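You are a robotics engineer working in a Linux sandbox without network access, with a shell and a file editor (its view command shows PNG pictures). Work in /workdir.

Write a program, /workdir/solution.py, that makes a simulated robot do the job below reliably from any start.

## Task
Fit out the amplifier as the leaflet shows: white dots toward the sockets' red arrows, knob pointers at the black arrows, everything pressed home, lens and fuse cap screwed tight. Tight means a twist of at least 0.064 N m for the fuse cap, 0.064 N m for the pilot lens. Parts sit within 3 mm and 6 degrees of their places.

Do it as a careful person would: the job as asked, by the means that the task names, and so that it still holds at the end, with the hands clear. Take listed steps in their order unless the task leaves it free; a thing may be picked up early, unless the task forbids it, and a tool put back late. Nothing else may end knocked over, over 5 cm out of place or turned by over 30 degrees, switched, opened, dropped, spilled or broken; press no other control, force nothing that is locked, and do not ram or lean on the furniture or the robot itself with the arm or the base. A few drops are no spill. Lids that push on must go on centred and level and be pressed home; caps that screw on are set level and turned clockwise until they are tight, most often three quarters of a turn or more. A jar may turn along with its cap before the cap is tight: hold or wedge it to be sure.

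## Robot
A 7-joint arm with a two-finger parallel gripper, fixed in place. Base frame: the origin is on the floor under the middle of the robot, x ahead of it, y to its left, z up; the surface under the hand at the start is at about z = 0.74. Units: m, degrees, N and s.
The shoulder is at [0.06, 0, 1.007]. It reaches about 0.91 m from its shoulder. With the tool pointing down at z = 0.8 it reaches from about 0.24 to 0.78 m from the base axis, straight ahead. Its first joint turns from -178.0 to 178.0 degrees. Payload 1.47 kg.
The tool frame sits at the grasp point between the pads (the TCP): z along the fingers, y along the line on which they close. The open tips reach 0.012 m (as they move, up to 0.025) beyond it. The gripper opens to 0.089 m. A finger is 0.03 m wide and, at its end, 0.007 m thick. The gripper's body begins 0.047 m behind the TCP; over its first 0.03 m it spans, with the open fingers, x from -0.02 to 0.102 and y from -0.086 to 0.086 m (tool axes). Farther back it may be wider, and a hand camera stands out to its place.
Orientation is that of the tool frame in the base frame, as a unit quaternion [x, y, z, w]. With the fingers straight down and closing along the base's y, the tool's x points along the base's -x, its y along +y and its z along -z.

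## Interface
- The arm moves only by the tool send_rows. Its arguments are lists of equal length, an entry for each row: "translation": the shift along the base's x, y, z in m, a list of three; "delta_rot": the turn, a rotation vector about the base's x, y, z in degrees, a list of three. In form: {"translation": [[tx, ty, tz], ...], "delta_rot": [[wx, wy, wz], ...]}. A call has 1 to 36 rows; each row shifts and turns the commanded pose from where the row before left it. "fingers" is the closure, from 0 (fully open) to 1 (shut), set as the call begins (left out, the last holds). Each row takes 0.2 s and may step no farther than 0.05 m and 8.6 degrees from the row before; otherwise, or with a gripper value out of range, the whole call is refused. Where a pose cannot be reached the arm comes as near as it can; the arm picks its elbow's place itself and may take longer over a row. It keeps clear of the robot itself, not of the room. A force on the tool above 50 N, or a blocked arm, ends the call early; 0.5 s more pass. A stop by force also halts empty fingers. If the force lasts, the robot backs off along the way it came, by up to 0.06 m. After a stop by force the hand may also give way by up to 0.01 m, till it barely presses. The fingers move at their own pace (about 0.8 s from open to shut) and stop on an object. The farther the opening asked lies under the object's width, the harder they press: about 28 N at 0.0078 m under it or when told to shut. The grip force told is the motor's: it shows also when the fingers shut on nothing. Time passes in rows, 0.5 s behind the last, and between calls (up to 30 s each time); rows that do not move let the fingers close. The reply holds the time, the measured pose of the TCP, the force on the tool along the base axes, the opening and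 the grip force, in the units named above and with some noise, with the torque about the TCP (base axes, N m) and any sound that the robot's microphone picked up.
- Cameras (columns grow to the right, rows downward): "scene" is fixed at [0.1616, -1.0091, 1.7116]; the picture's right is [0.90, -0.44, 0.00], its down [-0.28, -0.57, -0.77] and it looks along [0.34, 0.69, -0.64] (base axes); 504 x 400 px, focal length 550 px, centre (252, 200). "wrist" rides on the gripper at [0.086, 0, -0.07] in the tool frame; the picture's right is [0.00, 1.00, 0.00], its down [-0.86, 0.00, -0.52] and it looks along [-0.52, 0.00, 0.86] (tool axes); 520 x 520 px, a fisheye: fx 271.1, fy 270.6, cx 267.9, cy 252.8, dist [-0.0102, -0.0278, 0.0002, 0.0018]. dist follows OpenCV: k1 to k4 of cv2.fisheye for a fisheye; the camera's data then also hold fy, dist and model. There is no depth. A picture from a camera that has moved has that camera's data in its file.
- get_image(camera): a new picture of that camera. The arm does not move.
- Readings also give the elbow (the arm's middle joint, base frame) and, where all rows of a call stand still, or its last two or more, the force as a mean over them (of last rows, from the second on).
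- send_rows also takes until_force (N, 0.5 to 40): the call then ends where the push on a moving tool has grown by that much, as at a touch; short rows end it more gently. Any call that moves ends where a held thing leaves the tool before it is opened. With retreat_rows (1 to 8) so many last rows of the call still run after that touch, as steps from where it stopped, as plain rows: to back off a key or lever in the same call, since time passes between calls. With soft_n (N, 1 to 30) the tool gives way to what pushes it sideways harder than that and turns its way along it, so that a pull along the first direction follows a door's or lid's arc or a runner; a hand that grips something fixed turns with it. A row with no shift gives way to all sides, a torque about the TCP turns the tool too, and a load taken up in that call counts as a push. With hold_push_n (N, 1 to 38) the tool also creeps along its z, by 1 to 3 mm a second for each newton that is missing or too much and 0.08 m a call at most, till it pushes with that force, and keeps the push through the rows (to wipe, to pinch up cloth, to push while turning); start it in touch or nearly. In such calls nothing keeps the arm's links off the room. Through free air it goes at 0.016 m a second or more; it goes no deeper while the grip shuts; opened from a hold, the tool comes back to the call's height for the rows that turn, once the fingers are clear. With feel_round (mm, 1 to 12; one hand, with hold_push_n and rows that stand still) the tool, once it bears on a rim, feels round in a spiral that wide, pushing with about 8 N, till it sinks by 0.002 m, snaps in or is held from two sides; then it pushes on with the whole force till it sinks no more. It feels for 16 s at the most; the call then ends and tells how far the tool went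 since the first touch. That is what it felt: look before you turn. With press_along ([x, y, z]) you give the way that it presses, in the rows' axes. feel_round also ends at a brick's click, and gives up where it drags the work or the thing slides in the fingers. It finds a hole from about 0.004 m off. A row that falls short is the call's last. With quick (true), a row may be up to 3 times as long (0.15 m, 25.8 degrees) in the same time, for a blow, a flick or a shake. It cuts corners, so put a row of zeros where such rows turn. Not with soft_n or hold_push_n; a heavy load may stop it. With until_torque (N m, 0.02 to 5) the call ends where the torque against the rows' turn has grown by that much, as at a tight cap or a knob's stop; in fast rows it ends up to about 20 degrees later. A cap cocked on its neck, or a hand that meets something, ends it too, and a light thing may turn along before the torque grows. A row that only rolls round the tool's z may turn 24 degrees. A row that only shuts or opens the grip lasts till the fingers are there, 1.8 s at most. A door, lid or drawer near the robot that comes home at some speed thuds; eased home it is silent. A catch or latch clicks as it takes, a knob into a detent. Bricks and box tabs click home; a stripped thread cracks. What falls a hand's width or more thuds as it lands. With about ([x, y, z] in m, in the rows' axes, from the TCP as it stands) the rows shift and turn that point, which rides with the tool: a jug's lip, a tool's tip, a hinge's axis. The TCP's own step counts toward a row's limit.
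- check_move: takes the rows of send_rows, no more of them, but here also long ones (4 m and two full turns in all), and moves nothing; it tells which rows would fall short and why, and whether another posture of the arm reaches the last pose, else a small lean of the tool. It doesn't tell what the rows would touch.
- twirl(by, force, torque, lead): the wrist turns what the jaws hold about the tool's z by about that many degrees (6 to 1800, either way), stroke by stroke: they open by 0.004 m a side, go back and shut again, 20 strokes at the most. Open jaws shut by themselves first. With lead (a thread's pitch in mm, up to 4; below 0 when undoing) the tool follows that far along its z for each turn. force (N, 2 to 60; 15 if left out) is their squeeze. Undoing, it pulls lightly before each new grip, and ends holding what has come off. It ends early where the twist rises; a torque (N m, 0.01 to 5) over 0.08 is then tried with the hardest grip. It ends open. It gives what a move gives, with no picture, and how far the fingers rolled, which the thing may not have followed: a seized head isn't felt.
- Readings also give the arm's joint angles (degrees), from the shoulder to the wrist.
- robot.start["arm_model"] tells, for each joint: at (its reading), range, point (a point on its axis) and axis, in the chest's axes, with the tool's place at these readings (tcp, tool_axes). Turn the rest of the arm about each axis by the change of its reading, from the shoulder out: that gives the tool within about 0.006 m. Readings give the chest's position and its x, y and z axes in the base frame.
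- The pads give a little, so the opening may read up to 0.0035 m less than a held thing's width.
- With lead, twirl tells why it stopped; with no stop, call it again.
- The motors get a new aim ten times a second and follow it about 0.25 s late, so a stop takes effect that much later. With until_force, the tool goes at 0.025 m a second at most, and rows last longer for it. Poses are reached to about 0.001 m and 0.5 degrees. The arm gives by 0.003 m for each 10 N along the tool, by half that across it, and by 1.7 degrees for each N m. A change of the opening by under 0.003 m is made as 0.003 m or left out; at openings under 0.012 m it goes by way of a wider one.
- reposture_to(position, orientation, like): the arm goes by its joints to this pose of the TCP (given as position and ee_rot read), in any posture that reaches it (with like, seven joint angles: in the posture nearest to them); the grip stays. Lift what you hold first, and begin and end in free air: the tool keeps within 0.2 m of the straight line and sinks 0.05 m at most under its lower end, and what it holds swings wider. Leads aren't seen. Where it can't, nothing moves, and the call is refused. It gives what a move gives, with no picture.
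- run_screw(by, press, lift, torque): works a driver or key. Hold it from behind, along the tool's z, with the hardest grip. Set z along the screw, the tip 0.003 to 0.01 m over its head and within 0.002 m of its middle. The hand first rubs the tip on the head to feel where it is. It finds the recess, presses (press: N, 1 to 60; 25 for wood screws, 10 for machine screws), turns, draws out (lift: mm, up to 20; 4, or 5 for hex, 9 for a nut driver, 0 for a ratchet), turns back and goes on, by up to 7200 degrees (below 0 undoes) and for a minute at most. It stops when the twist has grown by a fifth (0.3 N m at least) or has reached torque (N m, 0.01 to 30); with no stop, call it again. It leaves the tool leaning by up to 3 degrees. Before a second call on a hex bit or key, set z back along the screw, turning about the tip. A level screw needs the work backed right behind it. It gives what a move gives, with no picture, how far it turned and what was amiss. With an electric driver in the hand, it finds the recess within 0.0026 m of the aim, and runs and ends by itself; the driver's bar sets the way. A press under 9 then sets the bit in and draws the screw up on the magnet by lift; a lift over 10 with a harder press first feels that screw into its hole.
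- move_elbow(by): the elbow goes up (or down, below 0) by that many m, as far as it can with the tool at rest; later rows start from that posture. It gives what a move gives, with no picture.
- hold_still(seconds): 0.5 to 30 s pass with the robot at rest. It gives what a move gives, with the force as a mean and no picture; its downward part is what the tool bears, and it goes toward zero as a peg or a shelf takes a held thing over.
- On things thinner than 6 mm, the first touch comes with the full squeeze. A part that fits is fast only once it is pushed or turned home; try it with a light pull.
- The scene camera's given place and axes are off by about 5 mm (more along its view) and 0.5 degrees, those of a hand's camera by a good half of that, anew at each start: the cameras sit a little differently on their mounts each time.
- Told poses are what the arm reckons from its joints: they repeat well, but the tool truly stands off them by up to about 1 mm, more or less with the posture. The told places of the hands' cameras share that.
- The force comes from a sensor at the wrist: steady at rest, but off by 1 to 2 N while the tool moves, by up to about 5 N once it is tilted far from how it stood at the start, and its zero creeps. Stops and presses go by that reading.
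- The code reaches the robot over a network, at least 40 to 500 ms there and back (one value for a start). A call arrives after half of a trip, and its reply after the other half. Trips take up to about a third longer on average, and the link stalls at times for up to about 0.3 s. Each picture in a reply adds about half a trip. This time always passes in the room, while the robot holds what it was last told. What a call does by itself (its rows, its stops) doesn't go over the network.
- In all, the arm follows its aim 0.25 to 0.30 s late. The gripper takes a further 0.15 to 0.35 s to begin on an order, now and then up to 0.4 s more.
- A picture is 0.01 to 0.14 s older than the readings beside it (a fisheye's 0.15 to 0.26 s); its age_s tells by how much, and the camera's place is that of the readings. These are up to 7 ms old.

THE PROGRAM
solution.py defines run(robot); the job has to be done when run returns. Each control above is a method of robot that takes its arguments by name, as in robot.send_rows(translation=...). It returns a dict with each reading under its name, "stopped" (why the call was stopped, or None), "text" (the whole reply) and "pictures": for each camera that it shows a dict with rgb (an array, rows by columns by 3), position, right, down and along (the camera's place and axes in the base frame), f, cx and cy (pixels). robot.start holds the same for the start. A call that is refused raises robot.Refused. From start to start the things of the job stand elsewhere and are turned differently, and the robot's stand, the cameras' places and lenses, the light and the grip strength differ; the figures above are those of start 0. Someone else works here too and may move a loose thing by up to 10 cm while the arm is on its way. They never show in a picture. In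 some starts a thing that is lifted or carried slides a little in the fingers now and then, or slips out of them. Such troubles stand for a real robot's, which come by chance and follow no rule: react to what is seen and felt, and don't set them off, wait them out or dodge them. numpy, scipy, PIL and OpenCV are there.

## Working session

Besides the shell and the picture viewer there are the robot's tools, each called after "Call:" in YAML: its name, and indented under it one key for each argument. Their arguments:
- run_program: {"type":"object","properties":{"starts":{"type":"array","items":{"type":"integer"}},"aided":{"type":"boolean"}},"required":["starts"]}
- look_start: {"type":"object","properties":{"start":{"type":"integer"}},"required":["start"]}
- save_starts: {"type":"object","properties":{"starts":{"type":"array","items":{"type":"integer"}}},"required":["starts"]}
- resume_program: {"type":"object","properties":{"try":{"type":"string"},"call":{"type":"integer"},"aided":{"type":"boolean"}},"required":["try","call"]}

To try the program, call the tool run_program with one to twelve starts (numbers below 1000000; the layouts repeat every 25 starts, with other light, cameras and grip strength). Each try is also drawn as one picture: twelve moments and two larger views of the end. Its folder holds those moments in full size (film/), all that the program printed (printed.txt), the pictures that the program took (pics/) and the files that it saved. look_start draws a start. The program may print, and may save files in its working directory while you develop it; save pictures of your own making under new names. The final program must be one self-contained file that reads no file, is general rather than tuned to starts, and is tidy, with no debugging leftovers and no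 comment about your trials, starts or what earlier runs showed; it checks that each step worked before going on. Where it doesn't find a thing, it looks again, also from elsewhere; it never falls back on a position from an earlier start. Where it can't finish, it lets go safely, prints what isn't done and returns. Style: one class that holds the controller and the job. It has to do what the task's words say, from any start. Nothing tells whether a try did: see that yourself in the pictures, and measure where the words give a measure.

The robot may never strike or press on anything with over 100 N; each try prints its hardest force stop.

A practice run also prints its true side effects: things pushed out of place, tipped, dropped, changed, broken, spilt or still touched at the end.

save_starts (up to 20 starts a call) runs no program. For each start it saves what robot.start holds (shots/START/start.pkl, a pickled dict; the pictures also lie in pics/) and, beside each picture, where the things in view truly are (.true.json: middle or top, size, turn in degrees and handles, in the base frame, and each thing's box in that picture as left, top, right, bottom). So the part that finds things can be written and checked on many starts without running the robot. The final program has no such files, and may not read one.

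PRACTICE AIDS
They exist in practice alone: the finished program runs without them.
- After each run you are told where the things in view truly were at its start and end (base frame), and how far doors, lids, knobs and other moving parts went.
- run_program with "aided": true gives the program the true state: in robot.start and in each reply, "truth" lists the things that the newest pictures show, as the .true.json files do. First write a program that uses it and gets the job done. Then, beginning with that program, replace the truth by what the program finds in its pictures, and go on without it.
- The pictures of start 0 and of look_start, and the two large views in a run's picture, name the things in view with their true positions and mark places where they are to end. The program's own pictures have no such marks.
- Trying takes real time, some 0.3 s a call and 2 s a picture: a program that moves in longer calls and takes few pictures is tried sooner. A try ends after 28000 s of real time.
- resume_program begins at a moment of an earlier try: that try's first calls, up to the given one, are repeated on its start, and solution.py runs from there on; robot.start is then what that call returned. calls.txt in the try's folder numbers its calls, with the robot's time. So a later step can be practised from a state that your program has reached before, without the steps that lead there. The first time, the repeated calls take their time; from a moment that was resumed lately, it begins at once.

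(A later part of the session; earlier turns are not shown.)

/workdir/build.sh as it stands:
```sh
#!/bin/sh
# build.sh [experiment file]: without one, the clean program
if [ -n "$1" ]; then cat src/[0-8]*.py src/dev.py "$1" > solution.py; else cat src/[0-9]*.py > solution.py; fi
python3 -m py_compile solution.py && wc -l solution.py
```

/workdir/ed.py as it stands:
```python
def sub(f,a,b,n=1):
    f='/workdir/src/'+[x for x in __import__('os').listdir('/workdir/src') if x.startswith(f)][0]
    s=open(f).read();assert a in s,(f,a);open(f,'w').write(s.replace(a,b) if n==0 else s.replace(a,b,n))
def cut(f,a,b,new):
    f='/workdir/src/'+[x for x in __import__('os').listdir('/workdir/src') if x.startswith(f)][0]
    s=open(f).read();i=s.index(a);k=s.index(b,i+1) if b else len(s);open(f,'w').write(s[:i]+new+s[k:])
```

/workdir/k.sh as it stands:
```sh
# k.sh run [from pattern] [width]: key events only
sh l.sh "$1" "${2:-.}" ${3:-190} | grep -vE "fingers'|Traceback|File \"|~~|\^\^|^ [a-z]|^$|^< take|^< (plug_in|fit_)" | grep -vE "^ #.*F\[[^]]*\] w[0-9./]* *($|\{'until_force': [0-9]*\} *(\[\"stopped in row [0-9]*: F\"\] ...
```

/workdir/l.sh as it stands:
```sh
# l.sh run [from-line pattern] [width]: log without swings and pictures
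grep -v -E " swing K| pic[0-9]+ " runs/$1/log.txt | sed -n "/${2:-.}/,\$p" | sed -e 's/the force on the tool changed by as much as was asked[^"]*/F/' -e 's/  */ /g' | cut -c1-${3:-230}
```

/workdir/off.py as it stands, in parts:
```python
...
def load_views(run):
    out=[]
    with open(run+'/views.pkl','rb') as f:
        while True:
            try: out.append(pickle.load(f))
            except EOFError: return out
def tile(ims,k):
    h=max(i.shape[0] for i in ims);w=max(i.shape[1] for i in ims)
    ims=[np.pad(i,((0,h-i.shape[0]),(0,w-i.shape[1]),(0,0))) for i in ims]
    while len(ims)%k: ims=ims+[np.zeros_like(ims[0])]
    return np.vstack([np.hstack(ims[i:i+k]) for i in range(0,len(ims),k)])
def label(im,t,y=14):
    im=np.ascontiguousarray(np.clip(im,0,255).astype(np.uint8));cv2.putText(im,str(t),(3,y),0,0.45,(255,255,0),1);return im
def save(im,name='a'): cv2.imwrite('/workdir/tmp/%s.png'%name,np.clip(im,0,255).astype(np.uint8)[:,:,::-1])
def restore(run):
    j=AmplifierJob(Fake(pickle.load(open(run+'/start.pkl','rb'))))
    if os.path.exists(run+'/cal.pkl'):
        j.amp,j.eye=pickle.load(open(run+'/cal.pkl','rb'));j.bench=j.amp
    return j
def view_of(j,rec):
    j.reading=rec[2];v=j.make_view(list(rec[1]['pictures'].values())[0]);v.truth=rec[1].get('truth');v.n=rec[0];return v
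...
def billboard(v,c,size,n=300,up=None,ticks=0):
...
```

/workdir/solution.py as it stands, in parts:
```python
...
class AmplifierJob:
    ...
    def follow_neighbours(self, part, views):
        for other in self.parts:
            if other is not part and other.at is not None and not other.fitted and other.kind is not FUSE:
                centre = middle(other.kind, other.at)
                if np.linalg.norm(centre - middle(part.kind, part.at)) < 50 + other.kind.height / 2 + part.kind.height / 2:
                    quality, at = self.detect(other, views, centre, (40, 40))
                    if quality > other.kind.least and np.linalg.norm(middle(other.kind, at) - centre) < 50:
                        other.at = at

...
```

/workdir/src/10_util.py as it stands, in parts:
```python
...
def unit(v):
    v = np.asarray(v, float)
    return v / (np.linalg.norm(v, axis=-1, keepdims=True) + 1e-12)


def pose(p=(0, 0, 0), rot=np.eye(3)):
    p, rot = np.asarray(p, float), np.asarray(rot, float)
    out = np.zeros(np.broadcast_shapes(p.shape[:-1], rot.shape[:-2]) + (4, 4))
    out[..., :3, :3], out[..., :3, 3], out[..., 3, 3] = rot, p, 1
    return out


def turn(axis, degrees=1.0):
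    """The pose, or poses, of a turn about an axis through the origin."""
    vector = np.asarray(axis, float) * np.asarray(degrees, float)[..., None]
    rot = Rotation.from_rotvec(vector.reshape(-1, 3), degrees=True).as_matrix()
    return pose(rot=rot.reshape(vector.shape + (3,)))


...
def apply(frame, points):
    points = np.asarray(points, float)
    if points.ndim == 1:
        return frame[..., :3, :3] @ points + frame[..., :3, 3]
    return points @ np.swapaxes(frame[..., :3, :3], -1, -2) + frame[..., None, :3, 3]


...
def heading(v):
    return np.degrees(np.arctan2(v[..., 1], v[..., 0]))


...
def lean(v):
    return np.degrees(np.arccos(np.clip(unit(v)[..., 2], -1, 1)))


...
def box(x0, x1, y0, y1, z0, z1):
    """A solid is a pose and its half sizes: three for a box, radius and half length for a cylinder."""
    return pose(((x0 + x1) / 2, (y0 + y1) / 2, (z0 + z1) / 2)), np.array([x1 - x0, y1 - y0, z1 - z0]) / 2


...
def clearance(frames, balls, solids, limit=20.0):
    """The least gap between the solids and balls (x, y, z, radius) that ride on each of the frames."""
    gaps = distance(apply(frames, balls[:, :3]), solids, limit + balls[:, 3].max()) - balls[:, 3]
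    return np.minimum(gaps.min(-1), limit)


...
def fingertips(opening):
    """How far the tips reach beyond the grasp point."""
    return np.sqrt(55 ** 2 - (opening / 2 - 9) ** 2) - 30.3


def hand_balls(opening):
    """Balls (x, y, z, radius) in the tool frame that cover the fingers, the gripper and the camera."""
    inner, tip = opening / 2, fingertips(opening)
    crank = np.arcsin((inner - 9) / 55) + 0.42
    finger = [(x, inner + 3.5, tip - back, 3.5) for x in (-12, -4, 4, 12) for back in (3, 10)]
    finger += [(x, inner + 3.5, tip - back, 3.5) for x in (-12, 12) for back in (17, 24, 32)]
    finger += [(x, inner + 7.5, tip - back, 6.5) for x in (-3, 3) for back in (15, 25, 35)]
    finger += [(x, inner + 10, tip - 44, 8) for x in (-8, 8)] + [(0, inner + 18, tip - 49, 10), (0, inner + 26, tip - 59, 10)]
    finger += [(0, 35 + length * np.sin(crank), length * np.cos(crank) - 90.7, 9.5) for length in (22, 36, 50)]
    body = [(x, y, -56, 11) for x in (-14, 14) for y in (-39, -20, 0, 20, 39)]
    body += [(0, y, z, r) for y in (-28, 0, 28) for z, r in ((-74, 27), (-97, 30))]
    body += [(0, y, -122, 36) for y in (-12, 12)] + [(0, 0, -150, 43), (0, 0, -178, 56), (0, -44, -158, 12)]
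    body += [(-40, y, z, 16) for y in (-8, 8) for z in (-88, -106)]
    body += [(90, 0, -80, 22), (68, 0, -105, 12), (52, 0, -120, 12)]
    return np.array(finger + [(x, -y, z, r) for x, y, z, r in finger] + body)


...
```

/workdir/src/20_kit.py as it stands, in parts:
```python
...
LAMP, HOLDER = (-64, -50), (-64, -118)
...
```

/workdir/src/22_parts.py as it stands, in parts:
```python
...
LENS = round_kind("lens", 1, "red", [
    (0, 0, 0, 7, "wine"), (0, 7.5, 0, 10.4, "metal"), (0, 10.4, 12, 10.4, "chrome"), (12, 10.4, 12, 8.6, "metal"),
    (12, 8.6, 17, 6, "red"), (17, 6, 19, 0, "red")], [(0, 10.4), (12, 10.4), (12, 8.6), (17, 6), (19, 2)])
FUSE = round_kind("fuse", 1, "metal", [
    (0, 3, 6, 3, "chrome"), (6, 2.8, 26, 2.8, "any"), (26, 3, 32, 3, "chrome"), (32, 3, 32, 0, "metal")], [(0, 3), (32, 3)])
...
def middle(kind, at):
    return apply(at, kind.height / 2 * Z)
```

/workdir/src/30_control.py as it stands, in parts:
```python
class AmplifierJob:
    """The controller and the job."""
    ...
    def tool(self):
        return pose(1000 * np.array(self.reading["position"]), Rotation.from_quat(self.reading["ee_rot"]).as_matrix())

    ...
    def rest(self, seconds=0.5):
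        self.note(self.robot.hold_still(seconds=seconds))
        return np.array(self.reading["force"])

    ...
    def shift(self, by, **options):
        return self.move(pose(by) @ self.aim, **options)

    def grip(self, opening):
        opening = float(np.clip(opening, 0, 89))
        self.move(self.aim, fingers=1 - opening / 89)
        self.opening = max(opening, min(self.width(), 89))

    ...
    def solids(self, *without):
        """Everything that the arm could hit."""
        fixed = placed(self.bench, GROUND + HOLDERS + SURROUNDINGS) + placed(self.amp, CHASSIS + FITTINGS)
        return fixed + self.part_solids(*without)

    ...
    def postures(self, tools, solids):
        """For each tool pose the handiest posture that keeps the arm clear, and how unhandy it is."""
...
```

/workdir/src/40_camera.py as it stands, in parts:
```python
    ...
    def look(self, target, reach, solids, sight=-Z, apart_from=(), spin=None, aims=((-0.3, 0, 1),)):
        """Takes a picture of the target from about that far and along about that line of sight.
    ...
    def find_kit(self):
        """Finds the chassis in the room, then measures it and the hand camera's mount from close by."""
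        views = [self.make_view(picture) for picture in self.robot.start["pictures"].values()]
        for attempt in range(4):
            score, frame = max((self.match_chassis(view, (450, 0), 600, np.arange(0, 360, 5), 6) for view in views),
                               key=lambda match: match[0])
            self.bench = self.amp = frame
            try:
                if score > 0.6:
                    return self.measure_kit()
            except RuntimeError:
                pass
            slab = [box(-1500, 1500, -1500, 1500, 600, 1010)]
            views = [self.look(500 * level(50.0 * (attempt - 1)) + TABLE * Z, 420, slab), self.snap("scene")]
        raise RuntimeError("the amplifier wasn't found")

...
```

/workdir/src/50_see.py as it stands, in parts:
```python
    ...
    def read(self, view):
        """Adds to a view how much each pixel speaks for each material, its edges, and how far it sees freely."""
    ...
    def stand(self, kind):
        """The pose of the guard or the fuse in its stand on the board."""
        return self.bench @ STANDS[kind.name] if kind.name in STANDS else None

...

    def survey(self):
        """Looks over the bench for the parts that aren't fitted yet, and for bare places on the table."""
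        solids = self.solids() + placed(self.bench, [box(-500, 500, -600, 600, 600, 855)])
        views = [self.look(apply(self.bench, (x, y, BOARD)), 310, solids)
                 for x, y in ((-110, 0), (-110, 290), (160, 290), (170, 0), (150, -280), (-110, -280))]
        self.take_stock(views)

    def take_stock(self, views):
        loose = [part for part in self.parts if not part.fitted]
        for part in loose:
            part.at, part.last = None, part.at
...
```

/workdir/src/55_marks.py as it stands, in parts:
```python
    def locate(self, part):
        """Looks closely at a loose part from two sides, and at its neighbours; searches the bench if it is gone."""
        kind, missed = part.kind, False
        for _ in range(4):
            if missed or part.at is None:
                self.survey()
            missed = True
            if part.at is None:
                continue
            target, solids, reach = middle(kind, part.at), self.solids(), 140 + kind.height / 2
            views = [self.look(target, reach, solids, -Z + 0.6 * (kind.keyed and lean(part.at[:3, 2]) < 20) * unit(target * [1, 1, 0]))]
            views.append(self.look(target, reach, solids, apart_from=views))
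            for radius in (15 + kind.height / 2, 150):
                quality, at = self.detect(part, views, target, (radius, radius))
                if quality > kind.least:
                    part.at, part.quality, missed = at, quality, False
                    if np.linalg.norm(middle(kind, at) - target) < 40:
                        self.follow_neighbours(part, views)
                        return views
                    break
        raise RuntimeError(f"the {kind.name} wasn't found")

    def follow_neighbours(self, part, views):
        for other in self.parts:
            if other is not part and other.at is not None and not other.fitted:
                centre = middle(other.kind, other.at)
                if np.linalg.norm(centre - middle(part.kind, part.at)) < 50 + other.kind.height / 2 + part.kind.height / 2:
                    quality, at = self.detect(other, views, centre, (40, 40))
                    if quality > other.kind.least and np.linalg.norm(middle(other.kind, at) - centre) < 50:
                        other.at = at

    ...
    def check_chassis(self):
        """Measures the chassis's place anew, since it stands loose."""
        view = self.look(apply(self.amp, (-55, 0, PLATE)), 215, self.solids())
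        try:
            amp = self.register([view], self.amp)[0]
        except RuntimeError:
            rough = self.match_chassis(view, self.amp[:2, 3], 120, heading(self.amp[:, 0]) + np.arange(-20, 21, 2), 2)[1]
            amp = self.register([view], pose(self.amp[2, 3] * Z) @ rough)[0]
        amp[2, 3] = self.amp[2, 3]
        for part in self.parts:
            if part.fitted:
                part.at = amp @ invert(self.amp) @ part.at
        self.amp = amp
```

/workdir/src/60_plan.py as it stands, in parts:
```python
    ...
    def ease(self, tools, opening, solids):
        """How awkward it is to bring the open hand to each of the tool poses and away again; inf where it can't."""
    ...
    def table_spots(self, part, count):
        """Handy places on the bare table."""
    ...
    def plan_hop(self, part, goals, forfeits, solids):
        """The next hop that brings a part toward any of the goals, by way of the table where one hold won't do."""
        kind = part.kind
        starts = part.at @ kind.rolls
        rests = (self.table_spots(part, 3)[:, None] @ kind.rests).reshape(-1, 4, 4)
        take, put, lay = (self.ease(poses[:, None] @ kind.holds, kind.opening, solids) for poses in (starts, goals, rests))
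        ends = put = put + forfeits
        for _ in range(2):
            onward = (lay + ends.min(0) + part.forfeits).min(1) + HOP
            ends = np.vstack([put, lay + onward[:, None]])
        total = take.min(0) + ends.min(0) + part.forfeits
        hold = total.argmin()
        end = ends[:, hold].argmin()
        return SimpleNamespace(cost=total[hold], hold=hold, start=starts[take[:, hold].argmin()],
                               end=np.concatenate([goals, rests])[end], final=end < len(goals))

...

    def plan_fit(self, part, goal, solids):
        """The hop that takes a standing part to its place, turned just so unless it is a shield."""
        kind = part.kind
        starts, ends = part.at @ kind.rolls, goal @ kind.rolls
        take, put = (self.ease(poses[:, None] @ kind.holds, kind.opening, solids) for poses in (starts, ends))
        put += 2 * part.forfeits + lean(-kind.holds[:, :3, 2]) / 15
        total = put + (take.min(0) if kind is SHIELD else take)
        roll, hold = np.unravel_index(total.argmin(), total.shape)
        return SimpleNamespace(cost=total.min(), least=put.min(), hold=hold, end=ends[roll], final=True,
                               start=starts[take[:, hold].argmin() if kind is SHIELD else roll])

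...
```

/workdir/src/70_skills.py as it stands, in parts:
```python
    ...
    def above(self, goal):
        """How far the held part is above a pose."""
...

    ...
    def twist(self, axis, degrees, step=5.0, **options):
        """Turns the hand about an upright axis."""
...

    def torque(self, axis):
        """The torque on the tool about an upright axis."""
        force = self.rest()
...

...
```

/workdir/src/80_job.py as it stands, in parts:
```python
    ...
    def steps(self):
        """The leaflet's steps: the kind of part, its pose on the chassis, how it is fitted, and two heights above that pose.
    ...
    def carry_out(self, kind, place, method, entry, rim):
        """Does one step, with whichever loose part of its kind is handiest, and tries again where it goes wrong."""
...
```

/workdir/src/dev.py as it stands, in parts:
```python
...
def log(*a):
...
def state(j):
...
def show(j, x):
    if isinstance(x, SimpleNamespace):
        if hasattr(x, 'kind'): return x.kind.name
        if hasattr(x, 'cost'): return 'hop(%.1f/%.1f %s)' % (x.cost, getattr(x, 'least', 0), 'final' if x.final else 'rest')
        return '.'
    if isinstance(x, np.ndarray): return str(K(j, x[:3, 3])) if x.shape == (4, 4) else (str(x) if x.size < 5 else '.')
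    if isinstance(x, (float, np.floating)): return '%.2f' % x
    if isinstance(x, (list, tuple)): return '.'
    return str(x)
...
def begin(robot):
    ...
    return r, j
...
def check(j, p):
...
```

```bash
cd /workdir && cat > t_scr.py <<'EOF'
from off import *
for s in (7,14):
  j=restore(f'runs/012_start{s}');j.bare=pickle.load(open(f'tmp/bare{s}.pkl','rb'));print(j.amp[:3,3])
  for k,pl,*_ in j.steps()[:10]:
    p=[q for q in j.parts if q.kind is k and not q.fitted][0];p.at=j.amp@pl;p.fitted=True
  for k,place,foot in ((LENS,LAMP,808),):
    p=[q for q in j.parts if q.kind is k][0];S=j.solids(p);goal=j.amp@pose((*place,foot));p.at=j.table_spots(p,1)[0]
    take,put=(j.ease(P[:,None]@k.holds,k.opening,S) for P in (p.at@k.rolls,goal@k.rolls))
    for h in range(len(k.holds)):
        H=k.holds[h];C=apply(H,np.array([(x,0,fingertips(20.8)) for x in (-15,15)]))
        if np.isfinite(put[:,h]).any() or (s==7 and np.isfinite(take[:,h]).any()): print(k.name,h,'lean %.0f'%lean(-H[:3,2]),C[C[:,2].argmin()][[0,2]],'f%.1f take %.1f'%(k.forfeits[h],take[:,h].min()),''.join('.' if not np.isfinite(x) else str(min(9,int(x))) for x in put[:,h]))
EOF
python3 t_scr.py
```

```text
[564.3  30.4   1.6]
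lens 10 lean 15 [ 5.9 -2.8] f0.4 take inf ...........222..........
lens 11 lean 15 [ 3.5 -0.1] f0.6 take inf ...........111..........
lens 12 lean 15 [13.2 -2.7] f0.0 take inf ..........22222.........
lens 17 lean 15 [ 5.9 -2.8] f0.4 take inf ...........2.3..........
lens 18 lean 15 [ 3.5 -0.1] f0.6 take inf ...........1.1..........
lens 19 lean 15 [13.2 -2.7] f0.0 take inf ..........22.32.........
lens 25 lean 30 [ 1.8 -0.8] f0.5 take inf .........234.42.........
lens 32 lean 30 [ 1.8 -0.8] f0.5 take inf .........144.42.........
lens 39 lean 45 [ 0.  -1.1] f0.5 take inf ........32222221........
lens 46 lean 45 [ 0.  -1.1] f0.5 take inf ........213...22........
lens 53 lean 60 [-1.8 -0.8] f0.5 take inf ........2322.22.........
lens 60 lean 60 [-1.8 -0.8] f0.5 take inf ........2234.33.........
lens 67 lean 75 [-3.5 -0.1] f0.5 take inf .........4..............
lens 158 lean 0 [-15.    1.8] f0.5 take 1.9 ........................
lens 160 lean 0 [-15.    1.8] f0.5 take 1.9 ........................
lens 162 lean 15 [12.4 -1.8] f0.4 take inf ..........22221.........
lens 164 lean 15 [19.4 -2.7] f1.3 take inf .........222222.........
lens 165 lean 15 [5.9 1. ] f1.3 take 1.9 ...........111..........
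lens 166 lean 15 [12.4 -1.8] f0.4 take inf ..........12.22.........
lens 168 lean 15 [19.4 -2.7] f1.3 take inf .........222.32.........
lens 169 lean 15 [5.9 1. ] f1.3 take 2.0 ...........1.1..........
lens 173 lean 30 [ 3.4 -0.3] f1.0 take inf .........234.41.........
lens 177 lean 30 [ 3.4 -0.3] f1.0 take inf .........144.32.........
lens 182 lean 45 [ 0.7 -0.8] f0.5 take inf ........22222221........
lens 183 lean 45 [0.  2.7] f2.1 take 1.2 ........22222221........
lens 189 lean 45 [ 0.7 -0.8] f0.5 take inf ........212...21........
lens 190 lean 45 [0.  2.7] f2.1 take inf ........212...21........
lens 196 lean 60 [-2.1 -0.6] f0.4 take inf ........2322.224........
lens 197 lean 60 [-1.8  3. ] f2.0 take 1.7 ........2222.222........
lens 203 lean 60 [-2.1 -0.6] f0.4 take inf ........2234.334........
lens 204 lean 60 [-1.8  3. ] f2.0 take inf ........2223.322........
lens 210 lean 75 [-4.7  0.3] f0.4 take inf .........4..............
lens 211 lean 75 [-3.5  3.7] f2.1 take inf ........434...3.........
lens 218 lean 75 [-3.5  3.7] f2.1 take inf .........456.55.........
[634.6  19.9   1.7]
lens 164 lean 15 [19.4 -2.7] f1.3 take inf .........1..............
lens 168 lean 15 [19.4 -2.7] f1.3 take inf .........1..............
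```

```bash
cd /workdir && cat > /tmp/e.py <<'EOF'
from ed import *
sub('10','''    body += [(-40, y, z, 16) for y in (-8, 8) for z in (-88, -106)]''','''    body += [(x, y, z, 11) for x, z in ((-33, -88), (-46, -88), (-46, -106)) for y in (-8, 8)]''')
cut('60','''        kind = part.kind
        starts, ends = part.at @ kind.rolls, goal @ kind.rolls
        take, put = (self.ease(poses[:, None] @ kind.holds, kind.opening, solids) for poses in (starts, ends))
        joints =''','''    def plan_fit''','''        kind, step = part.kind, 5
        usable = np.flatnonzero(clearance(kind.holds, hand_balls(kind.opening), [box(-300, 300, -300, 300, -99, 0)]) > 0.8)
        holds, starts, ends = kind.holds[usable], part.at @ kind.rolls, goal @ turn(Z, np.arange(0, 360, step))
        take, put = (self.ease(poses[:, None] @ holds, kind.opening, solids) for poses in (starts, ends))
        joints = self.postures((ends[:, None] @ holds).reshape(-1, 4, 4), solids)[0].reshape(put.shape + (7,))
        smooth = np.where(np.abs(joints - np.roll(joints, 1, 0)).max(2) < 3 * step, 0, np.inf)
        worst, totals, strokes = put, [], np.arange(step, 121, step)
        for steps, stroke in enumerate(strokes, 1):
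            worst = np.maximum(worst, np.roll(put, steps, 0) + np.roll(smooth, steps - 1, 0))
            totals.append(worst + 2 * part.forfeits[usable] + lean(-holds[:, :3, 2]) / 30 + 300 / stroke)
        total = np.array(totals) + take.min(0)
        stroke, roll, hold = np.unravel_index(total.argmin(), total.shape)
        return SimpleNamespace(cost=total.min(), least=np.min(totals), hold=usable[hold], start=starts[take[:, hold].argmin()],
                               end=ends[roll], final=True, stroke=float(strokes[stroke]))

''')
EOF
python3 /tmp/e.py; python3 t_plan.py 14 | cut -d'|' -f10-
cat > exp/m5.py <<'EOF'

def probe(j, part, goal, hop):
    axis, width = goal[:3, 3], part.kind.widths[hop.hold]
    log('DRIVE', j.above(goal), hop.stroke)
    for i in range(8):
        j.twist(axis, -15, step=3, hold_push_n=4, press_along=[0, 0, -1]); t = j.torque(axis); h = j.above(goal); f = j.reading['force'][2]
        j.shift(1.5 * Z, step=0.5); g = j.rest()[2]; j.shift(-1.5 * Z, step=0.5)
        log('TURN %d above %.2f torque %.3f F %.1f pull %.1f' % (15 * i + 15, h, t, f, g))
    j.grip(part.kind.opening); j.aim = j.tool(); j.twist(axis, 120, step=8); j.grip(width - 9)
    real(j, part, goal, hop)
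real = AmplifierJob.drive; AmplifierJob.drive = probe

def run(robot):
    r, j = begin(robot)
    try:
        j.find_kit(); pickle.dump((j.amp, j.eye), open('cal.pkl', 'wb'))
        log('KIT', j.amp[:3, 3], heading(j.amp[:, 0]))
        j.survey()
        S = j.steps()
        for s in S[9:13]:
            j.carry_out(*s); check(j, [p for p in j.parts if p.kind is s[0] and p.fitted][-1])
    except Exception:
        log(traceback.format_exc()[-700:])
    state(j); log('CPU', time.process_time())
EOF
sh build.sh exp/m5.py
```

```text
 fus 1.0/0>0 | len 34.3/0>0s10 | fus 17.6/0>0s20 | kno 2.0/0>0 | kno 2.2/0>0 | kno 2.1/0>0
1798 solution.py
```

Call:
run_program:
  starts: [7]
  aided: true

```text
start 7: the program ran to its end; ended at 197 s after 118 calls; force stops 0; side effects: none; picture: runs/018_start7/film.png
truly, at the start (base frame, m): cartridge fuse middle [0.49, -0.18, 0.764], turned -90.0 degrees; plug-in capacitor middle [0.736, 0.191, 0.765], turned 19.0 degrees; rectifier valve middle [0.72, -0.165, 0.766], turned 76.0 degrees; preamp valve middle [0.625, 0.255, 0.784], turned -70.0 degrees; preamp valve middle [0.394, 0.368, 0.755], turned -177.0 degrees; power valve middle [0.737, 0.001, 0.763], turned -101.0 degrees; power valve middle [0.457, -0.323, 0.762], turned -147.0 degrees; valve shield middle [0.495, 0.353, 0.767], turned 148.0 degrees; valve shield middle [0.718, 0.315, 0.768], turned -117.0 degrees; valve guard middle [0.64, -0.275, 0.798], turned 0.0 degrees; fuse cap middle [0.457, -0.265, 0.76], turned -66.0 degrees; pilot lens middle [0.522, -0.296, 0.757], turned 169.0 degrees; pointer knob middle [0.55, 0.24, 0.756], turned -65.0 degrees; pointer knob middle [0.441, 0.183, 0.749], turned 36.0 degrees; pointer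 knob middle [0.442, 0.296, 0.749], turned -60.0 degrees; amplifier chassis middle [0.565, 0.03, 0.809], turned -90.0 degrees
truly, at the end (base frame, m): plug-in capacitor middle [0.736, 0.191, 0.765], turned 19.0 degrees; rectifier valve middle [0.72, -0.165, 0.766], turned 76.0 degrees; preamp valve middle [0.625, 0.255, 0.784], turned -70.0 degrees; preamp valve middle [0.394, 0.368, 0.755], turned -177.0 degrees; power valve middle [0.737, 0.001, 0.763], turned -101.0 degrees; power valve middle [0.457, -0.323, 0.762], turned -147.0 degrees; valve shield middle [0.495, 0.353, 0.767], turned 148.0 degrees; valve shield middle [0.718, 0.315, 0.768], turned -117.0 degrees; valve guard middle [0.64, -0.275, 0.798], turned 0.0 degrees; fuse cap middle [0.457, -0.265, 0.76], turned -66.0 degrees; pilot lens middle [0.522, -0.296, 0.757], turned 169.0 degrees; pointer knob middle [0.55, 0.24, 0.756], turned -65.0 degrees; pointer knob middle [0.441, 0.183, 0.749], turned 36.0 degrees; pointer knob middle [0.442, 0.296, 0.749], turned -60.0 degrees; band t-shirt middle [0.876, 0.15, 0.775], its own corners (two of the hem, then the upper outer ends) [[0.795, 0.154, 0.742], [0.871, 0.173, 0.741], [0.892, 0.051, 0.741], [0.815, 0.223, 0.743]], the middle of its top edge [0.968, 0.097, 0.742], 17% lying open; brown kit board middle [0.605, 0.03, 0.757], turned -90.0 degrees
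no way to take the fuse; trying again
no way to take the fuse; trying again
no way to take the fuse; trying again
no way to take the fuse; trying again
no way to take the fuse; trying again
no way to take the fuse; trying again
```

```bash
cd /workdir && sh k.sh 018_start7 | head -14;  grep -n " pic" runs/018_start7/log.txt | sed -n '11,15p'; python3 - <<'EOF'
from t_det import *
run='runs/018_start7';j=restore(run);L=load_views(run);ims=[]
for i in (10,6,12,13):
    v=view_of(j,L[i]);at=j.stand(FUSE);ims.append(label(billboard(v,middle(FUSE,at),70,400),i))
save(tile(ims,4))
EOF
```

```text
< press -1.16 set() 
KIT [564.3 30.4 1.3] 0.14375572053774366
> survey call 22
< survey gua[ 75 -305] cap[171 161] pre[-170 339] pre[ 60 225] rec[ 155 -196] shi[-70 323] shi[153 286] kno[-123 153] kno[-14 210] kno[-122 266] pow[-108 -352] pow[171 -28] fus[-108 -295] le
< check_chassis [564.2 30.5 1.3] 0.13 
> insert_fuse fuse [ -64. -118. 806.] 19 12 call 43
< locate . K[187.6 119.3 755.6] tilt 155 head 179.4 q0.52 cpu2
< plan_hop hop(inf/0.0 final) lean 155>0 end K[ -64. -118. 822.] pitch 0 
> make_room fuse call 51
> nudge fuse call 51
< plan_nudge None None
! nudge no way to take the fuse
! make_room no way to take the fuse
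! insert_fuse no way to take the fuse
32:   #40 pic10 wrist
35:   #43 pic11 wrist
40:   #47 pic12 wrist
43:   #51 pic13 wrist
55:   #56 pic14 wrist
```

View /workdir/tmp/a.png

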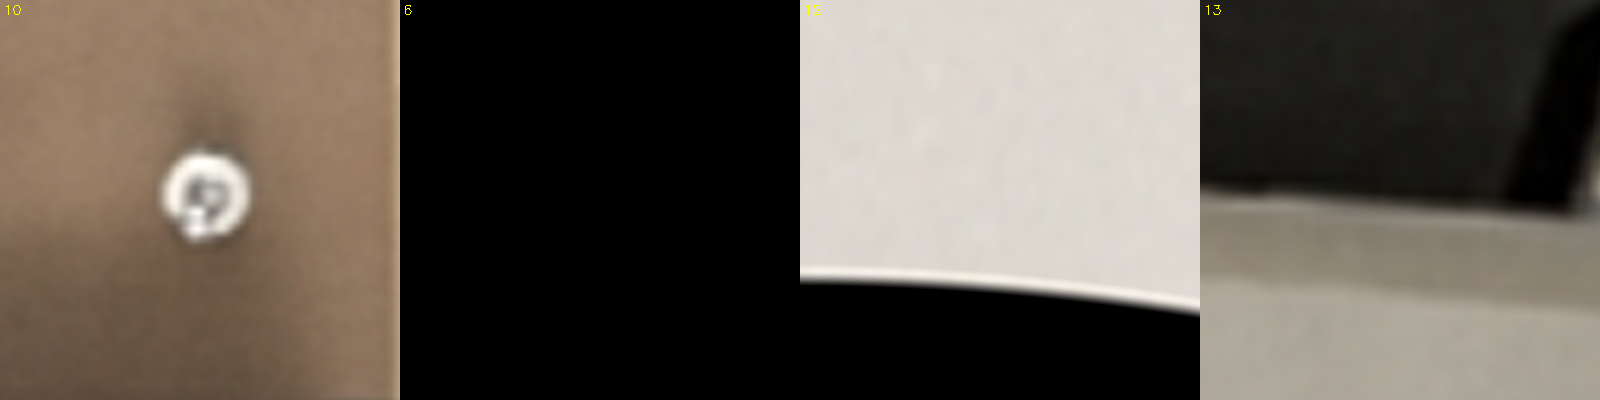

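```bash
cd /workdir && cat > /tmp/e.py <<'EOF'
from ed import *
sub('50','''    def survey(self):
        """Looks over the bench for the parts that aren't fitted yet, and for bare places on the table."""''','''    def survey(self, sought=None):
        """Looks over the bench for the parts that aren't fitted yet, and for bare places on the table.

        The fuse is so small that it is looked for in its stand from close by, and here only when it has been missed.
        """''')
sub('50','''        self.take_stock(views)

    def take_stock(self, views):
        loose = [part for part in self.parts if not part.fitted]
''','''        self.take_stock(views, sought)

    def take_stock(self, views, sought=None):
        loose = [part for part in self.parts if not part.fitted and (part.kind is not FUSE or part is sought)]
''')
sub('55','''                self.survey()''','''                self.survey(part)''')
sub('55','''            views = [self.look(target, reach, solids, -Z + 0.6 * (kind.keyed and lean(part.at[:3, 2]) < 20) * unit(target * [1, 1, 0]))]
''','''            aslant = (kind.keyed or kind is FUSE) and lean(part.at[:3, 2]) < 20
            views = [self.look(target, reach, solids, 0.7 * aslant * unit(target * [1, 1, 0]) - Z)]
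''')
sub('55',''' and not other.fitted:''',''' and not other.fitted and other.kind is not FUSE:''')
sub('40','''        self.bench = self.amp

''' if False else '''        self.bench = self.amp
''','''        self.bench = self.amp
        self.parts[-1].at = self.stand(FUSE)
''') if False else None
s=open('src/40_camera.py').read().rstrip('\n');open('src/40_camera.py','w').write(s+'''
        for part in self.parts:
            part.at = self.stand(part.kind)
''')
sub('dev','''    if isinstance(x, np.ndarray): return''','''    if callable(x): return '.'
    if isinstance(x, np.ndarray): return''')
EOF
python3 /tmp/e.py; tail -5 src/40_camera.py; sh build.sh exp/m5.py
```

```text
            raise RuntimeError("the chassis isn't as high as it seemed to be")
        self.amp, self.eye = self.register(views, pose(height * Z) @ frame, calibrate=True)
        self.bench = self.amp
        for part in self.parts:
            part.at = self.stand(part.kind)
1804 solution.py
```

Call:
run_program:
  starts: [7]
  aided: true

```text
start 7: the program ran to its end; ended at 660 s after 395 calls; force stops 0; side effects: amp power2 broken; picture: runs/019_start7/film.png
truly, at the start (base frame, m): cartridge fuse middle [0.49, -0.18, 0.764], turned -90.0 degrees; plug-in capacitor middle [0.736, 0.191, 0.765], turned 19.0 degrees; rectifier valve middle [0.72, -0.165, 0.766], turned 76.0 degrees; preamp valve middle [0.625, 0.255, 0.784], turned -70.0 degrees; preamp valve middle [0.394, 0.368, 0.755], turned -177.0 degrees; power valve middle [0.737, 0.001, 0.763], turned -101.0 degrees; power valve middle [0.457, -0.323, 0.762], turned -147.0 degrees; valve shield middle [0.495, 0.353, 0.767], turned 148.0 degrees; valve shield middle [0.718, 0.315, 0.768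], turned -117.0 degrees; valve guard middle [0.64, -0.275, 0.798], turned 0.0 degrees; fuse cap middle [0.457, -0.265, 0.76], turned -66.0 degrees; pilot lens middle [0.522, -0.296, 0.757], turned 169.0 degrees; pointer knob middle [0.55, 0.24, 0.756], turned -65.0 degrees; pointer knob middle [0.441, 0.183, 0.749], turned 36.0 degrees; pointer knob middle [0.442, 0.296, 0.749], turned -60.0 degrees; amplifier chassis middle [0.565, 0.03, 0.809], turned -90.0 degrees
truly, at the end (base frame, m): plug-in capacitor middle [0.736, 0.191, 0.765], turned 19.0 degrees; rectifier valve middle [0.72, -0.164, 0.766], turned 75.0 degrees; preamp valve middle [0.625, 0.255, 0.784], turned -70.0 degrees; preamp valve middle [0.394, 0.368, 0.755], turned -177.0 degrees; power valve middle [0.737, 0.001, 0.763], turned -102.0 degrees; valve shield middle [0.496, 0.353, 0.767], turned 148.0 degrees; valve shield middle [0.718, 0.316, 0.768], turned -117.0 degrees; valve guard middle [0.64, -0.275, 0.798], turned 0.0 degrees; fuse cap middle [0.501, -0.087, 0.83], turned 11.0 degrees; pilot lens middle [0.527, -0.055, 0.814], turned -90.0 degrees; pointer knob middle [0.55, 0.24, 0.756], turned -65.0 degrees; pointer knob middle [0.501, 0.151, 0.816], turned -90.0 degrees; pointer knob middle [0.442, 0.296, 0.749], turned -60.0 degrees; amplifier chassis middle [0.565, 0.031, 0.809], turned -90.0 degrees; brown kit board middle [0.605, 0.03, 0.757], turned -90.0 degrees; red patch lead middle [0.701, 0.477, 0.742]
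```

```bash
cd /workdir && sh k.sh 019_start7 "> insert" 170 | grep -v "hold_push_n': 4" | head -90
```

```text
> insert_fuse fuse [ -64. -118. 806.] 19 12 call 43
< locate . K[ -74.8 -210.1 765. ] tilt 0 head 0.1 q0.57 TRUE d[ 0.6 -0.2 -2.5] tilt 0 yaw -90.0 ft [0.748, 0.78] 
< plan_hop hop(0.6/0.0 final) lean 0>0 end K[ -64. -118. 822.] pitch 0 
> take fuse hop(0.6/0.0 final) call 49
< confirm q0.61 off 1.7 
< lower above 0.9 
< seat above 0.9 
< press -1.62 set() 
MOVED cartridge fuse [ -63.1 -118.2 820.5] tilt 0 yaw -120.0 call 70
END fuse TRUE d[ 0.9 -0.2 -1.5] tilt 0 yaw -120.0 ft [0.806, 0.838]
< check_chassis [564.4 30.5 1.5] 0.04 
> screw_on lens [-64. -50. 808.] 12 9 call 73
< locate . K[ -43. -325.6 757.5] tilt 0 head -99.8 q0.74 TRUE d[ 0.4 -0.9 -2. ] tilt 0 yaw 169.0 ft [0.748, 0.767] 
< plan_screw hop(5.3/3.7 final) lean 0>0 end K[-64. -50. 817.] pitch 0 120.0 
> take lens hop(5.3/3.7 final) call 81
< confirm q0.63 off 0.4 
< lower above 5.7 
DRIVE 5.699708013122745 120.0
TURN 15 above 5.70 torque 0.009 F 3.1 pull 2.5
TURN 30 above 5.90 torque 0.010 F 3.7 pull 3.0
TURN 45 above 6.00 torque 0.019 F 3.7 pull -0.1
TURN 60 above 6.00 torque 0.011 F 3.5 pull 2.4
TURN 75 above 6.00 torque 0.010 F 4.2 pull 0.0
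TURN 90 above 5.90 torque 0.011 F 3.1 pull 2.4
TURN 105 above 5.80 torque 0.021 F 3.6 pull 0.0
TURN 120 above 5.90 torque 0.021 F 3.0 pull 2.3
> drive lens [-64. -50. 808.] hop(5.3/3.7 final) call 136
DRIVE 6.199397408415621
 #138 t227 send_ K[-59.8 -50.5 842.3] F[6.8 0.7 5.3] w20.4/21 {'hold_push_n': 5, , 'until_torque': 0.1} 
STROKE 0 turned -120 twist 0.021 zero 0.003 above 7.40 [4.0, 0.5, 6.8]
 #144 t244 send_ K[-58.7 -50.3 839. ] F[ 0.7 -0.8 0.6] w23.6/28 {'hold_push_n': 5, , 'until_torque': 0.1} ['stopped in row 22: the torque grew by
STROKE 1 turned -106 twist -0.005 zero 0.014 above 3.80 [-0.2, -0.3, 0.3]
 #150 t261 send_ K[-58.7 -53.9 841.3] F[ 0. -2.9 4.8] w21.3/24 {'hold_push_n': 5, , 'until_torque': 0.1} 
STROKE 2 turned -120 twist 0.004 zero 0.012 above 6.21 [-0.2, -2.6, 4.8]
 #156 t277 send_ K[-58. -52. 837.3] F[-0.2 -0.9 4.5] w12.1/0 {'hold_push_n': 5, , 'until_torque': 0.1} 
STROKE 3 turned -120 twist 0.012 zero 0.001 above 2.10 [-0.2, -1.0, 4.6]
 #162 t291 send_ K[-64.2 -55.1 830.4] F[-2.7 -0.7 0.4] w12.8/3 {'hold_push_n': 5, , 'until_torque': 0.1} ['stopped in row 16: the torque grew by 
STROKE 4 turned -72 twist -0.030 zero 0.042 above -4.80 [-3.4, -0.7, 1.1]
 #168 t302 send_ K[-58.2 -55.9 830.4] F[-0.9 -0.4 0.7] w12.8/16 {'hold_push_n': 5, , 'until_torque': 0.1} ['stopped in row 7: the torque grew by 
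STROKE 5 turned -23 twist -0.066 zero 0.057 above -4.70 [-1.9, -1.3, 0.2]
 #174 t309 send_ K[-55.7 -53.5 830.7] F[-0.2 0.1 0. ] w12.8/17 {'hold_push_n': 5, , 'until_torque': 0.1} ['stopped in row 3: the torque grew by t
STROKE 6 turned -3 twist 0.040 zero -0.031 above -4.40 [-0.6, 0.2, 0.0]
 #180 t316 send_ K[-55.3 -52.8 830.7] F[-0.4 0.2 0.3] w12.8/17 {'hold_push_n': 5, , 'until_torque': 0.1} ['stopped in row 2: the torque grew by t
STROKE 7 turned -1 twist 0.104 zero -0.002 above -4.40 [-0.2, 0.3, 0.2]
MOVED pilot lens [-39.5 -92.4 812.5] tilt 139 yaw -135.0 call 186
END lens TRUE d[ 24.5 -42.4 -5. ] tilt 139 yaw -135.0 ft [0.797, 0.83]
< check_chassis [564.3 31. 1.5] 0.00 
> screw_on fuse cap [ -64. -118. 818.] 22 16 call 189
< locate . K[-108.3 -295.5 760. ] tilt 0 head 0.0 q0.87 TRUE d[ 0.9 -0.5 -1.5] tilt 0 yaw -66.0 ft [0.748, 0.772] 
< plan_screw hop(3.1/2.7 final) lean 0>0 end K[ -64. -118. 830.] pitch 0 120.0 
> take fuse cap hop(3.1/2.7 final) call 196
< confirm q0.87 off 0.6 
< lower above 3.7 
DRIVE 3.700630454325619 120.0
TURN 15 above 3.60 torque -0.008 F 4.7 pull 0.5
TURN 30 above 3.60 torque 0.011 F 4.5 pull 0.4
TURN 45 above 3.60 torque 0.020 F 2.8 pull 0.4
TURN 60 above 3.60 torque 0.010 F 2.9 pull 0.5
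 #230 t388 send_ K[ -64.1 -117.6 851. ] F[-0.2 0. 2.6] w20.4/22 ['heard: crash']
TURN 75 above 3.60 torque -0.010 F 2.8 pull 0.2
TURN 90 above 3.50 torque 0.011 F 2.9 pull 0.2
TURN 105 above 3.40 torque 0.010 F 4.6 pull 0.1
TURN 120 above 3.20 torque 0.020 F 3.8 pull -0.1
> drive fuse cap [ -64. -118. 818.] hop(3.1/2.7 final) call 248
DRIVE 1.4006289166393344
 #250 t420 send_ K[ -63.9 -117.9 848.3] F[-2.9 -0.1 5.9] w20.7/28 {'hold_push_n': 5, , 'until_torque': 0.1} 
STROKE 0 turned -120 twist 0.010 zero 0.000 above 0.90 [-2.8, -0.1, 5.9]
 #256 t435 send_ K[ -63.6 -117.9 845.1] F[-1.4 -1.1 5.1] w20.7/23 {'hold_push_n': 5, , 'until_torque': 0.1} 
STROKE 1 turned -120 twist 0.008 zero 0.002 above -2.30 [-1.5, -1.2, 5.0]
 #262 t450 send_ K[ -63.1 -117.5 841.5] F[ 1.8 -0.7 3.7] w20.7/27 {'hold_push_n': 5, , 'until_torque': 0.1} 
STROKE 2 turned -120 twist 0.008 zero -0.010 above -5.90 [2.0, -0.8, 3.4]
 #268 t464 send_ K[ -65.1 -118.4 837.3] F[-2.7 -1.1 4.4] w20.7/28 {'hold_push_n': 5, , 'until_torque': 0.1} 
STROKE 3 turned -120 twist 0.010 zero -0.010 above -10.10 [-3.2, -1.0, 4.4]
 #274 t479 send_ K[ -64.8 -118.2 833.8] F[-3.5 -2.3 4.8] w20.7/24 {'hold_push_n': 5, , 'until_torque': 0.1} 
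STROKE 4 turned -120 twist 0.064 zero 0.018 above -13.60 [-3.4, -2.2, 4.8]
 #280 t490 send_ K[ -63.3 -118.9 831.6] F[ 0.4 -1.1 0.4] w20.7/28 {'hold_push_n': 5, , 'until_torque': 0.1} ['stopped in row 3: the torque grew b
STROKE 5 turned -9 twist -0.050 zero 0.030 above -15.90 [0.4, -1.3, 0.2]
 #286 t496 send_ K[ -62.9 -118.6 831.6] F[ 1.3 -1.2 0.1] w20.4/23 {'hold_push_n': 5, , 'until_torque': 0.1} ['stopped in row 2: the torque grew b
STROKE 6 turned -2 twist 0.029 zero -0.040 above -15.80 [1.5, -1.8, 0.1]
 #292 t503 send_ K[ -62.6 -119. 831.6] F[ 1. -0.8 0.2] w20.4/22 {'hold_push_n': 5, , 'until_torque': 0.1} ['stopped in row 3: the torque grew by 
STROKE 7 turned -2 twist -0.011 zero -0.020 above -15.80 [1.6, -1.8, 0.2]
 #298 t509 send_ K[ -62.9 -118.7 831.4] F[-0.2 -0.2 0.1] w20.4/23 {'hold_push_n': 5, , 'until_torque': 0.1} ['stopped in row 3: the torque grew b
STROKE 8 turned -2 twist 0.010 zero -0.001 above -16.10 [0.1, -0.3, 0.1]
 #304 t516 send_ K[ -62.5 -119.1 831.4] F[ 1.7 -1.2 0. ] w20.4/22 {'hold_push_n': 5, , 'until_torque': 0.1} ['stopped in row 2: the torque grew b
STROKE 9 turned -2 twist 0.039 zero -0.030 above -16.00 [1.9, -1.9, 0.0]
 #310 t522 send_ K[ -62.6 -119. 831.3] F[ 0.9 -0.3 0. ] w20.4/22 {'hold_push_n': 5, , 'until_torque': 0.1} ['stopped in row 2: the torque grew by
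STROKE 10 turned -2 twist -0.030 zero 0.000 above -16.10 [0.7, -0.4, 0.0]
 #316 t529 send_ K[ -62.5 -119.6 831.3] F[ 1.5 -1.1 0.1] w20.4/22 {'hold_push_n': 5, , 'until_torque': 0.1} ['stopped in row 2: the torque grew b
STROKE 11 turned -2 twist 0.030 zero -0.039 above -16.09 [1.9, -1.9, 0.0]
 #322 t536 send_ K[ -62.6 -119.7 831.1] F[ 0.9 -0.8 0. ] w20.4/22 {'hold_push_n': 5, , 'until_torque': 0.1} ['stopped in row 3: the torque grew b
```

```bash
cd /workdir && grep -n -E "MOVED|crash|thud" runs/019_start7/log.txt | cut -c1-150; sed -n '/> screw_on fuse cap/,/TURN 15/p' runs/019_start7/log.txt | cut -c1-150; cat t_hist.py; python3 t_hist.py 019_start7 | head -20
```

```text
68:MOVED cartridge fuse [ -63.1 -118.2  820.5] tilt 0 yaw -120.0 call 70
175:MOVED pilot lens [-39.5 -92.4 812.5] tilt 139 yaw -135.0 call 186
218:   #230 t388 send_ K[ -64.1 -117.6  851. ] F[-0.2  0.   2.6] w20.4/22  ['heard: crash']
312:MOVED power valve [ 11586.4  -3103.  -59999.5] tilt 86 yaw 20.0 call 338
313:MOVED fuse cap [ -63.3 -118.   828.5] tilt 0 yaw 11.0 call 338
314:MOVED pilot lens [-37.3 -86.  812.5] tilt 138 yaw -90.0 call 338
347:MOVED pointer knob [-224.7 -405.9  747.5] tilt 0 yaw 30.0 call 366
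370:MOVED pointer knob [-63.6 120.  815.5] tilt 0 yaw -90.0 call 385
> screw_on fuse cap [ -64. -118.  818.] 22 16 call 189
   #190 t330 swing K[ -62. -245.  862.] q[-19  11  -1 123 -23  46 116] dq1 
   #191 t332 swing K[ -76. -240.  820.] q[-19  16  -2 123 -22  46 116] dq2 
   #193 pic22 wrist
   #194 t335 swing K[ -70. -300.  838.] q[-37  25  -1 105  17  62 104] dq1 
   #196 pic23 wrist
< locate . K[-108.3 -295.5  760. ] tilt 0 head 0.0 q0.87 TRUE d[ 0.9 -0.5 -1.5] tilt 0 yaw -66.0 ft [0.748, 0.772] 
< plan_screw hop(3.1/2.7 final) lean 0>0 end K[ -64. -118.  830.] pitch 0 120.0 
> take fuse cap hop(3.1/2.7 final) call 196
   #197 t341 swing K[-108. -295.  827.] q[-32  13  -1 126   1  41  86] dq1 
   #199 pic24 wrist
< confirm  q0.87 off 0.6 
   #200 t345 send_ K[-108.3 -294.9  776.7] F[0.  0.  0.1] w28.7/0 {'until_force': 7} 
   #201 t346 send_ K[-108.3 -295.   777.4] F[ 0.   0.  -0.1] w20.7/23 {'fingers': 0.867} 
   #202 t348 send_ K[-108.1 -294.9  817.3] F[-0.1 -0.1  0. ] w20.7/23 {'until_force': 15} 
   #203 t350 swing K[ -64. -117.  897.] q[-23   1  12 128   0  52  34] dq12 
   #204 t352 send_ K[ -64.  -117.   873.5] F[ 0.  -0.1  0.1] w20.7/23 {'until_force': 5} 
   #205 t356 send_ K[ -64.5 -117.7  851.1] F[ 0.2 -0.7  0.1] w20.7/23 {'until_force': 4} ["stopped in row 20: the force on the tool changed by as much
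< lower  above 3.7 
DRIVE 3.700630454325619 120.0
   #206 t358 send_ K[ -64.4 -117.6  851. ] F[-3.  -2.   4.5] w20.7/23 {'hold_push_n': 4, 'press_along': [0, 0, -1]} 
   #208 t360 send_ K[ -64.4 -117.6  851. ] F[ 0.3 -0.8  0.4] w20.7/23  
   #210 t363 send_ K[ -64.4 -117.6  851. ] F[-2.3  0.   4.8] w20.7/23  
TURN 15 above 3.60 torque -0.008 F 4.7 pull 0.5
from t_det import *
run='runs/'+sys.argv[1];j=restore(run);known={}
for i,(n,o,last) in enumerate(load_views(run)):
    for t in o.get('truth') or []:
        c=1000*np.array(t['centre']);old=known.setdefault(t['name'],[])
        if any(np.linalg.norm(c-x)<2.5 for x in old): continue
        if i>10 and t['name'] in NAMES: print(i,n,t['name'],apply(invert(j.amp),c),t.get('tilt'),t.get('yaw'))
        old.append(c)
20 186 pilot lens [-39.3 -92.2 812.5] 139 -135.0
25 338 power valve [ 11583.7  -3112.9 -59999.5] 86 20.0
25 338 fuse cap [ -63.3 -117.2  828.5] 0 11.0
25 338 pilot lens [-37.3 -85.2 812.5] 138 -90.0
30 366 pointer knob [-224.6 -405.   747.5] 0 30.0
33 385 pointer knob [-63.1 120.8 815.5] 0 -90.0
```

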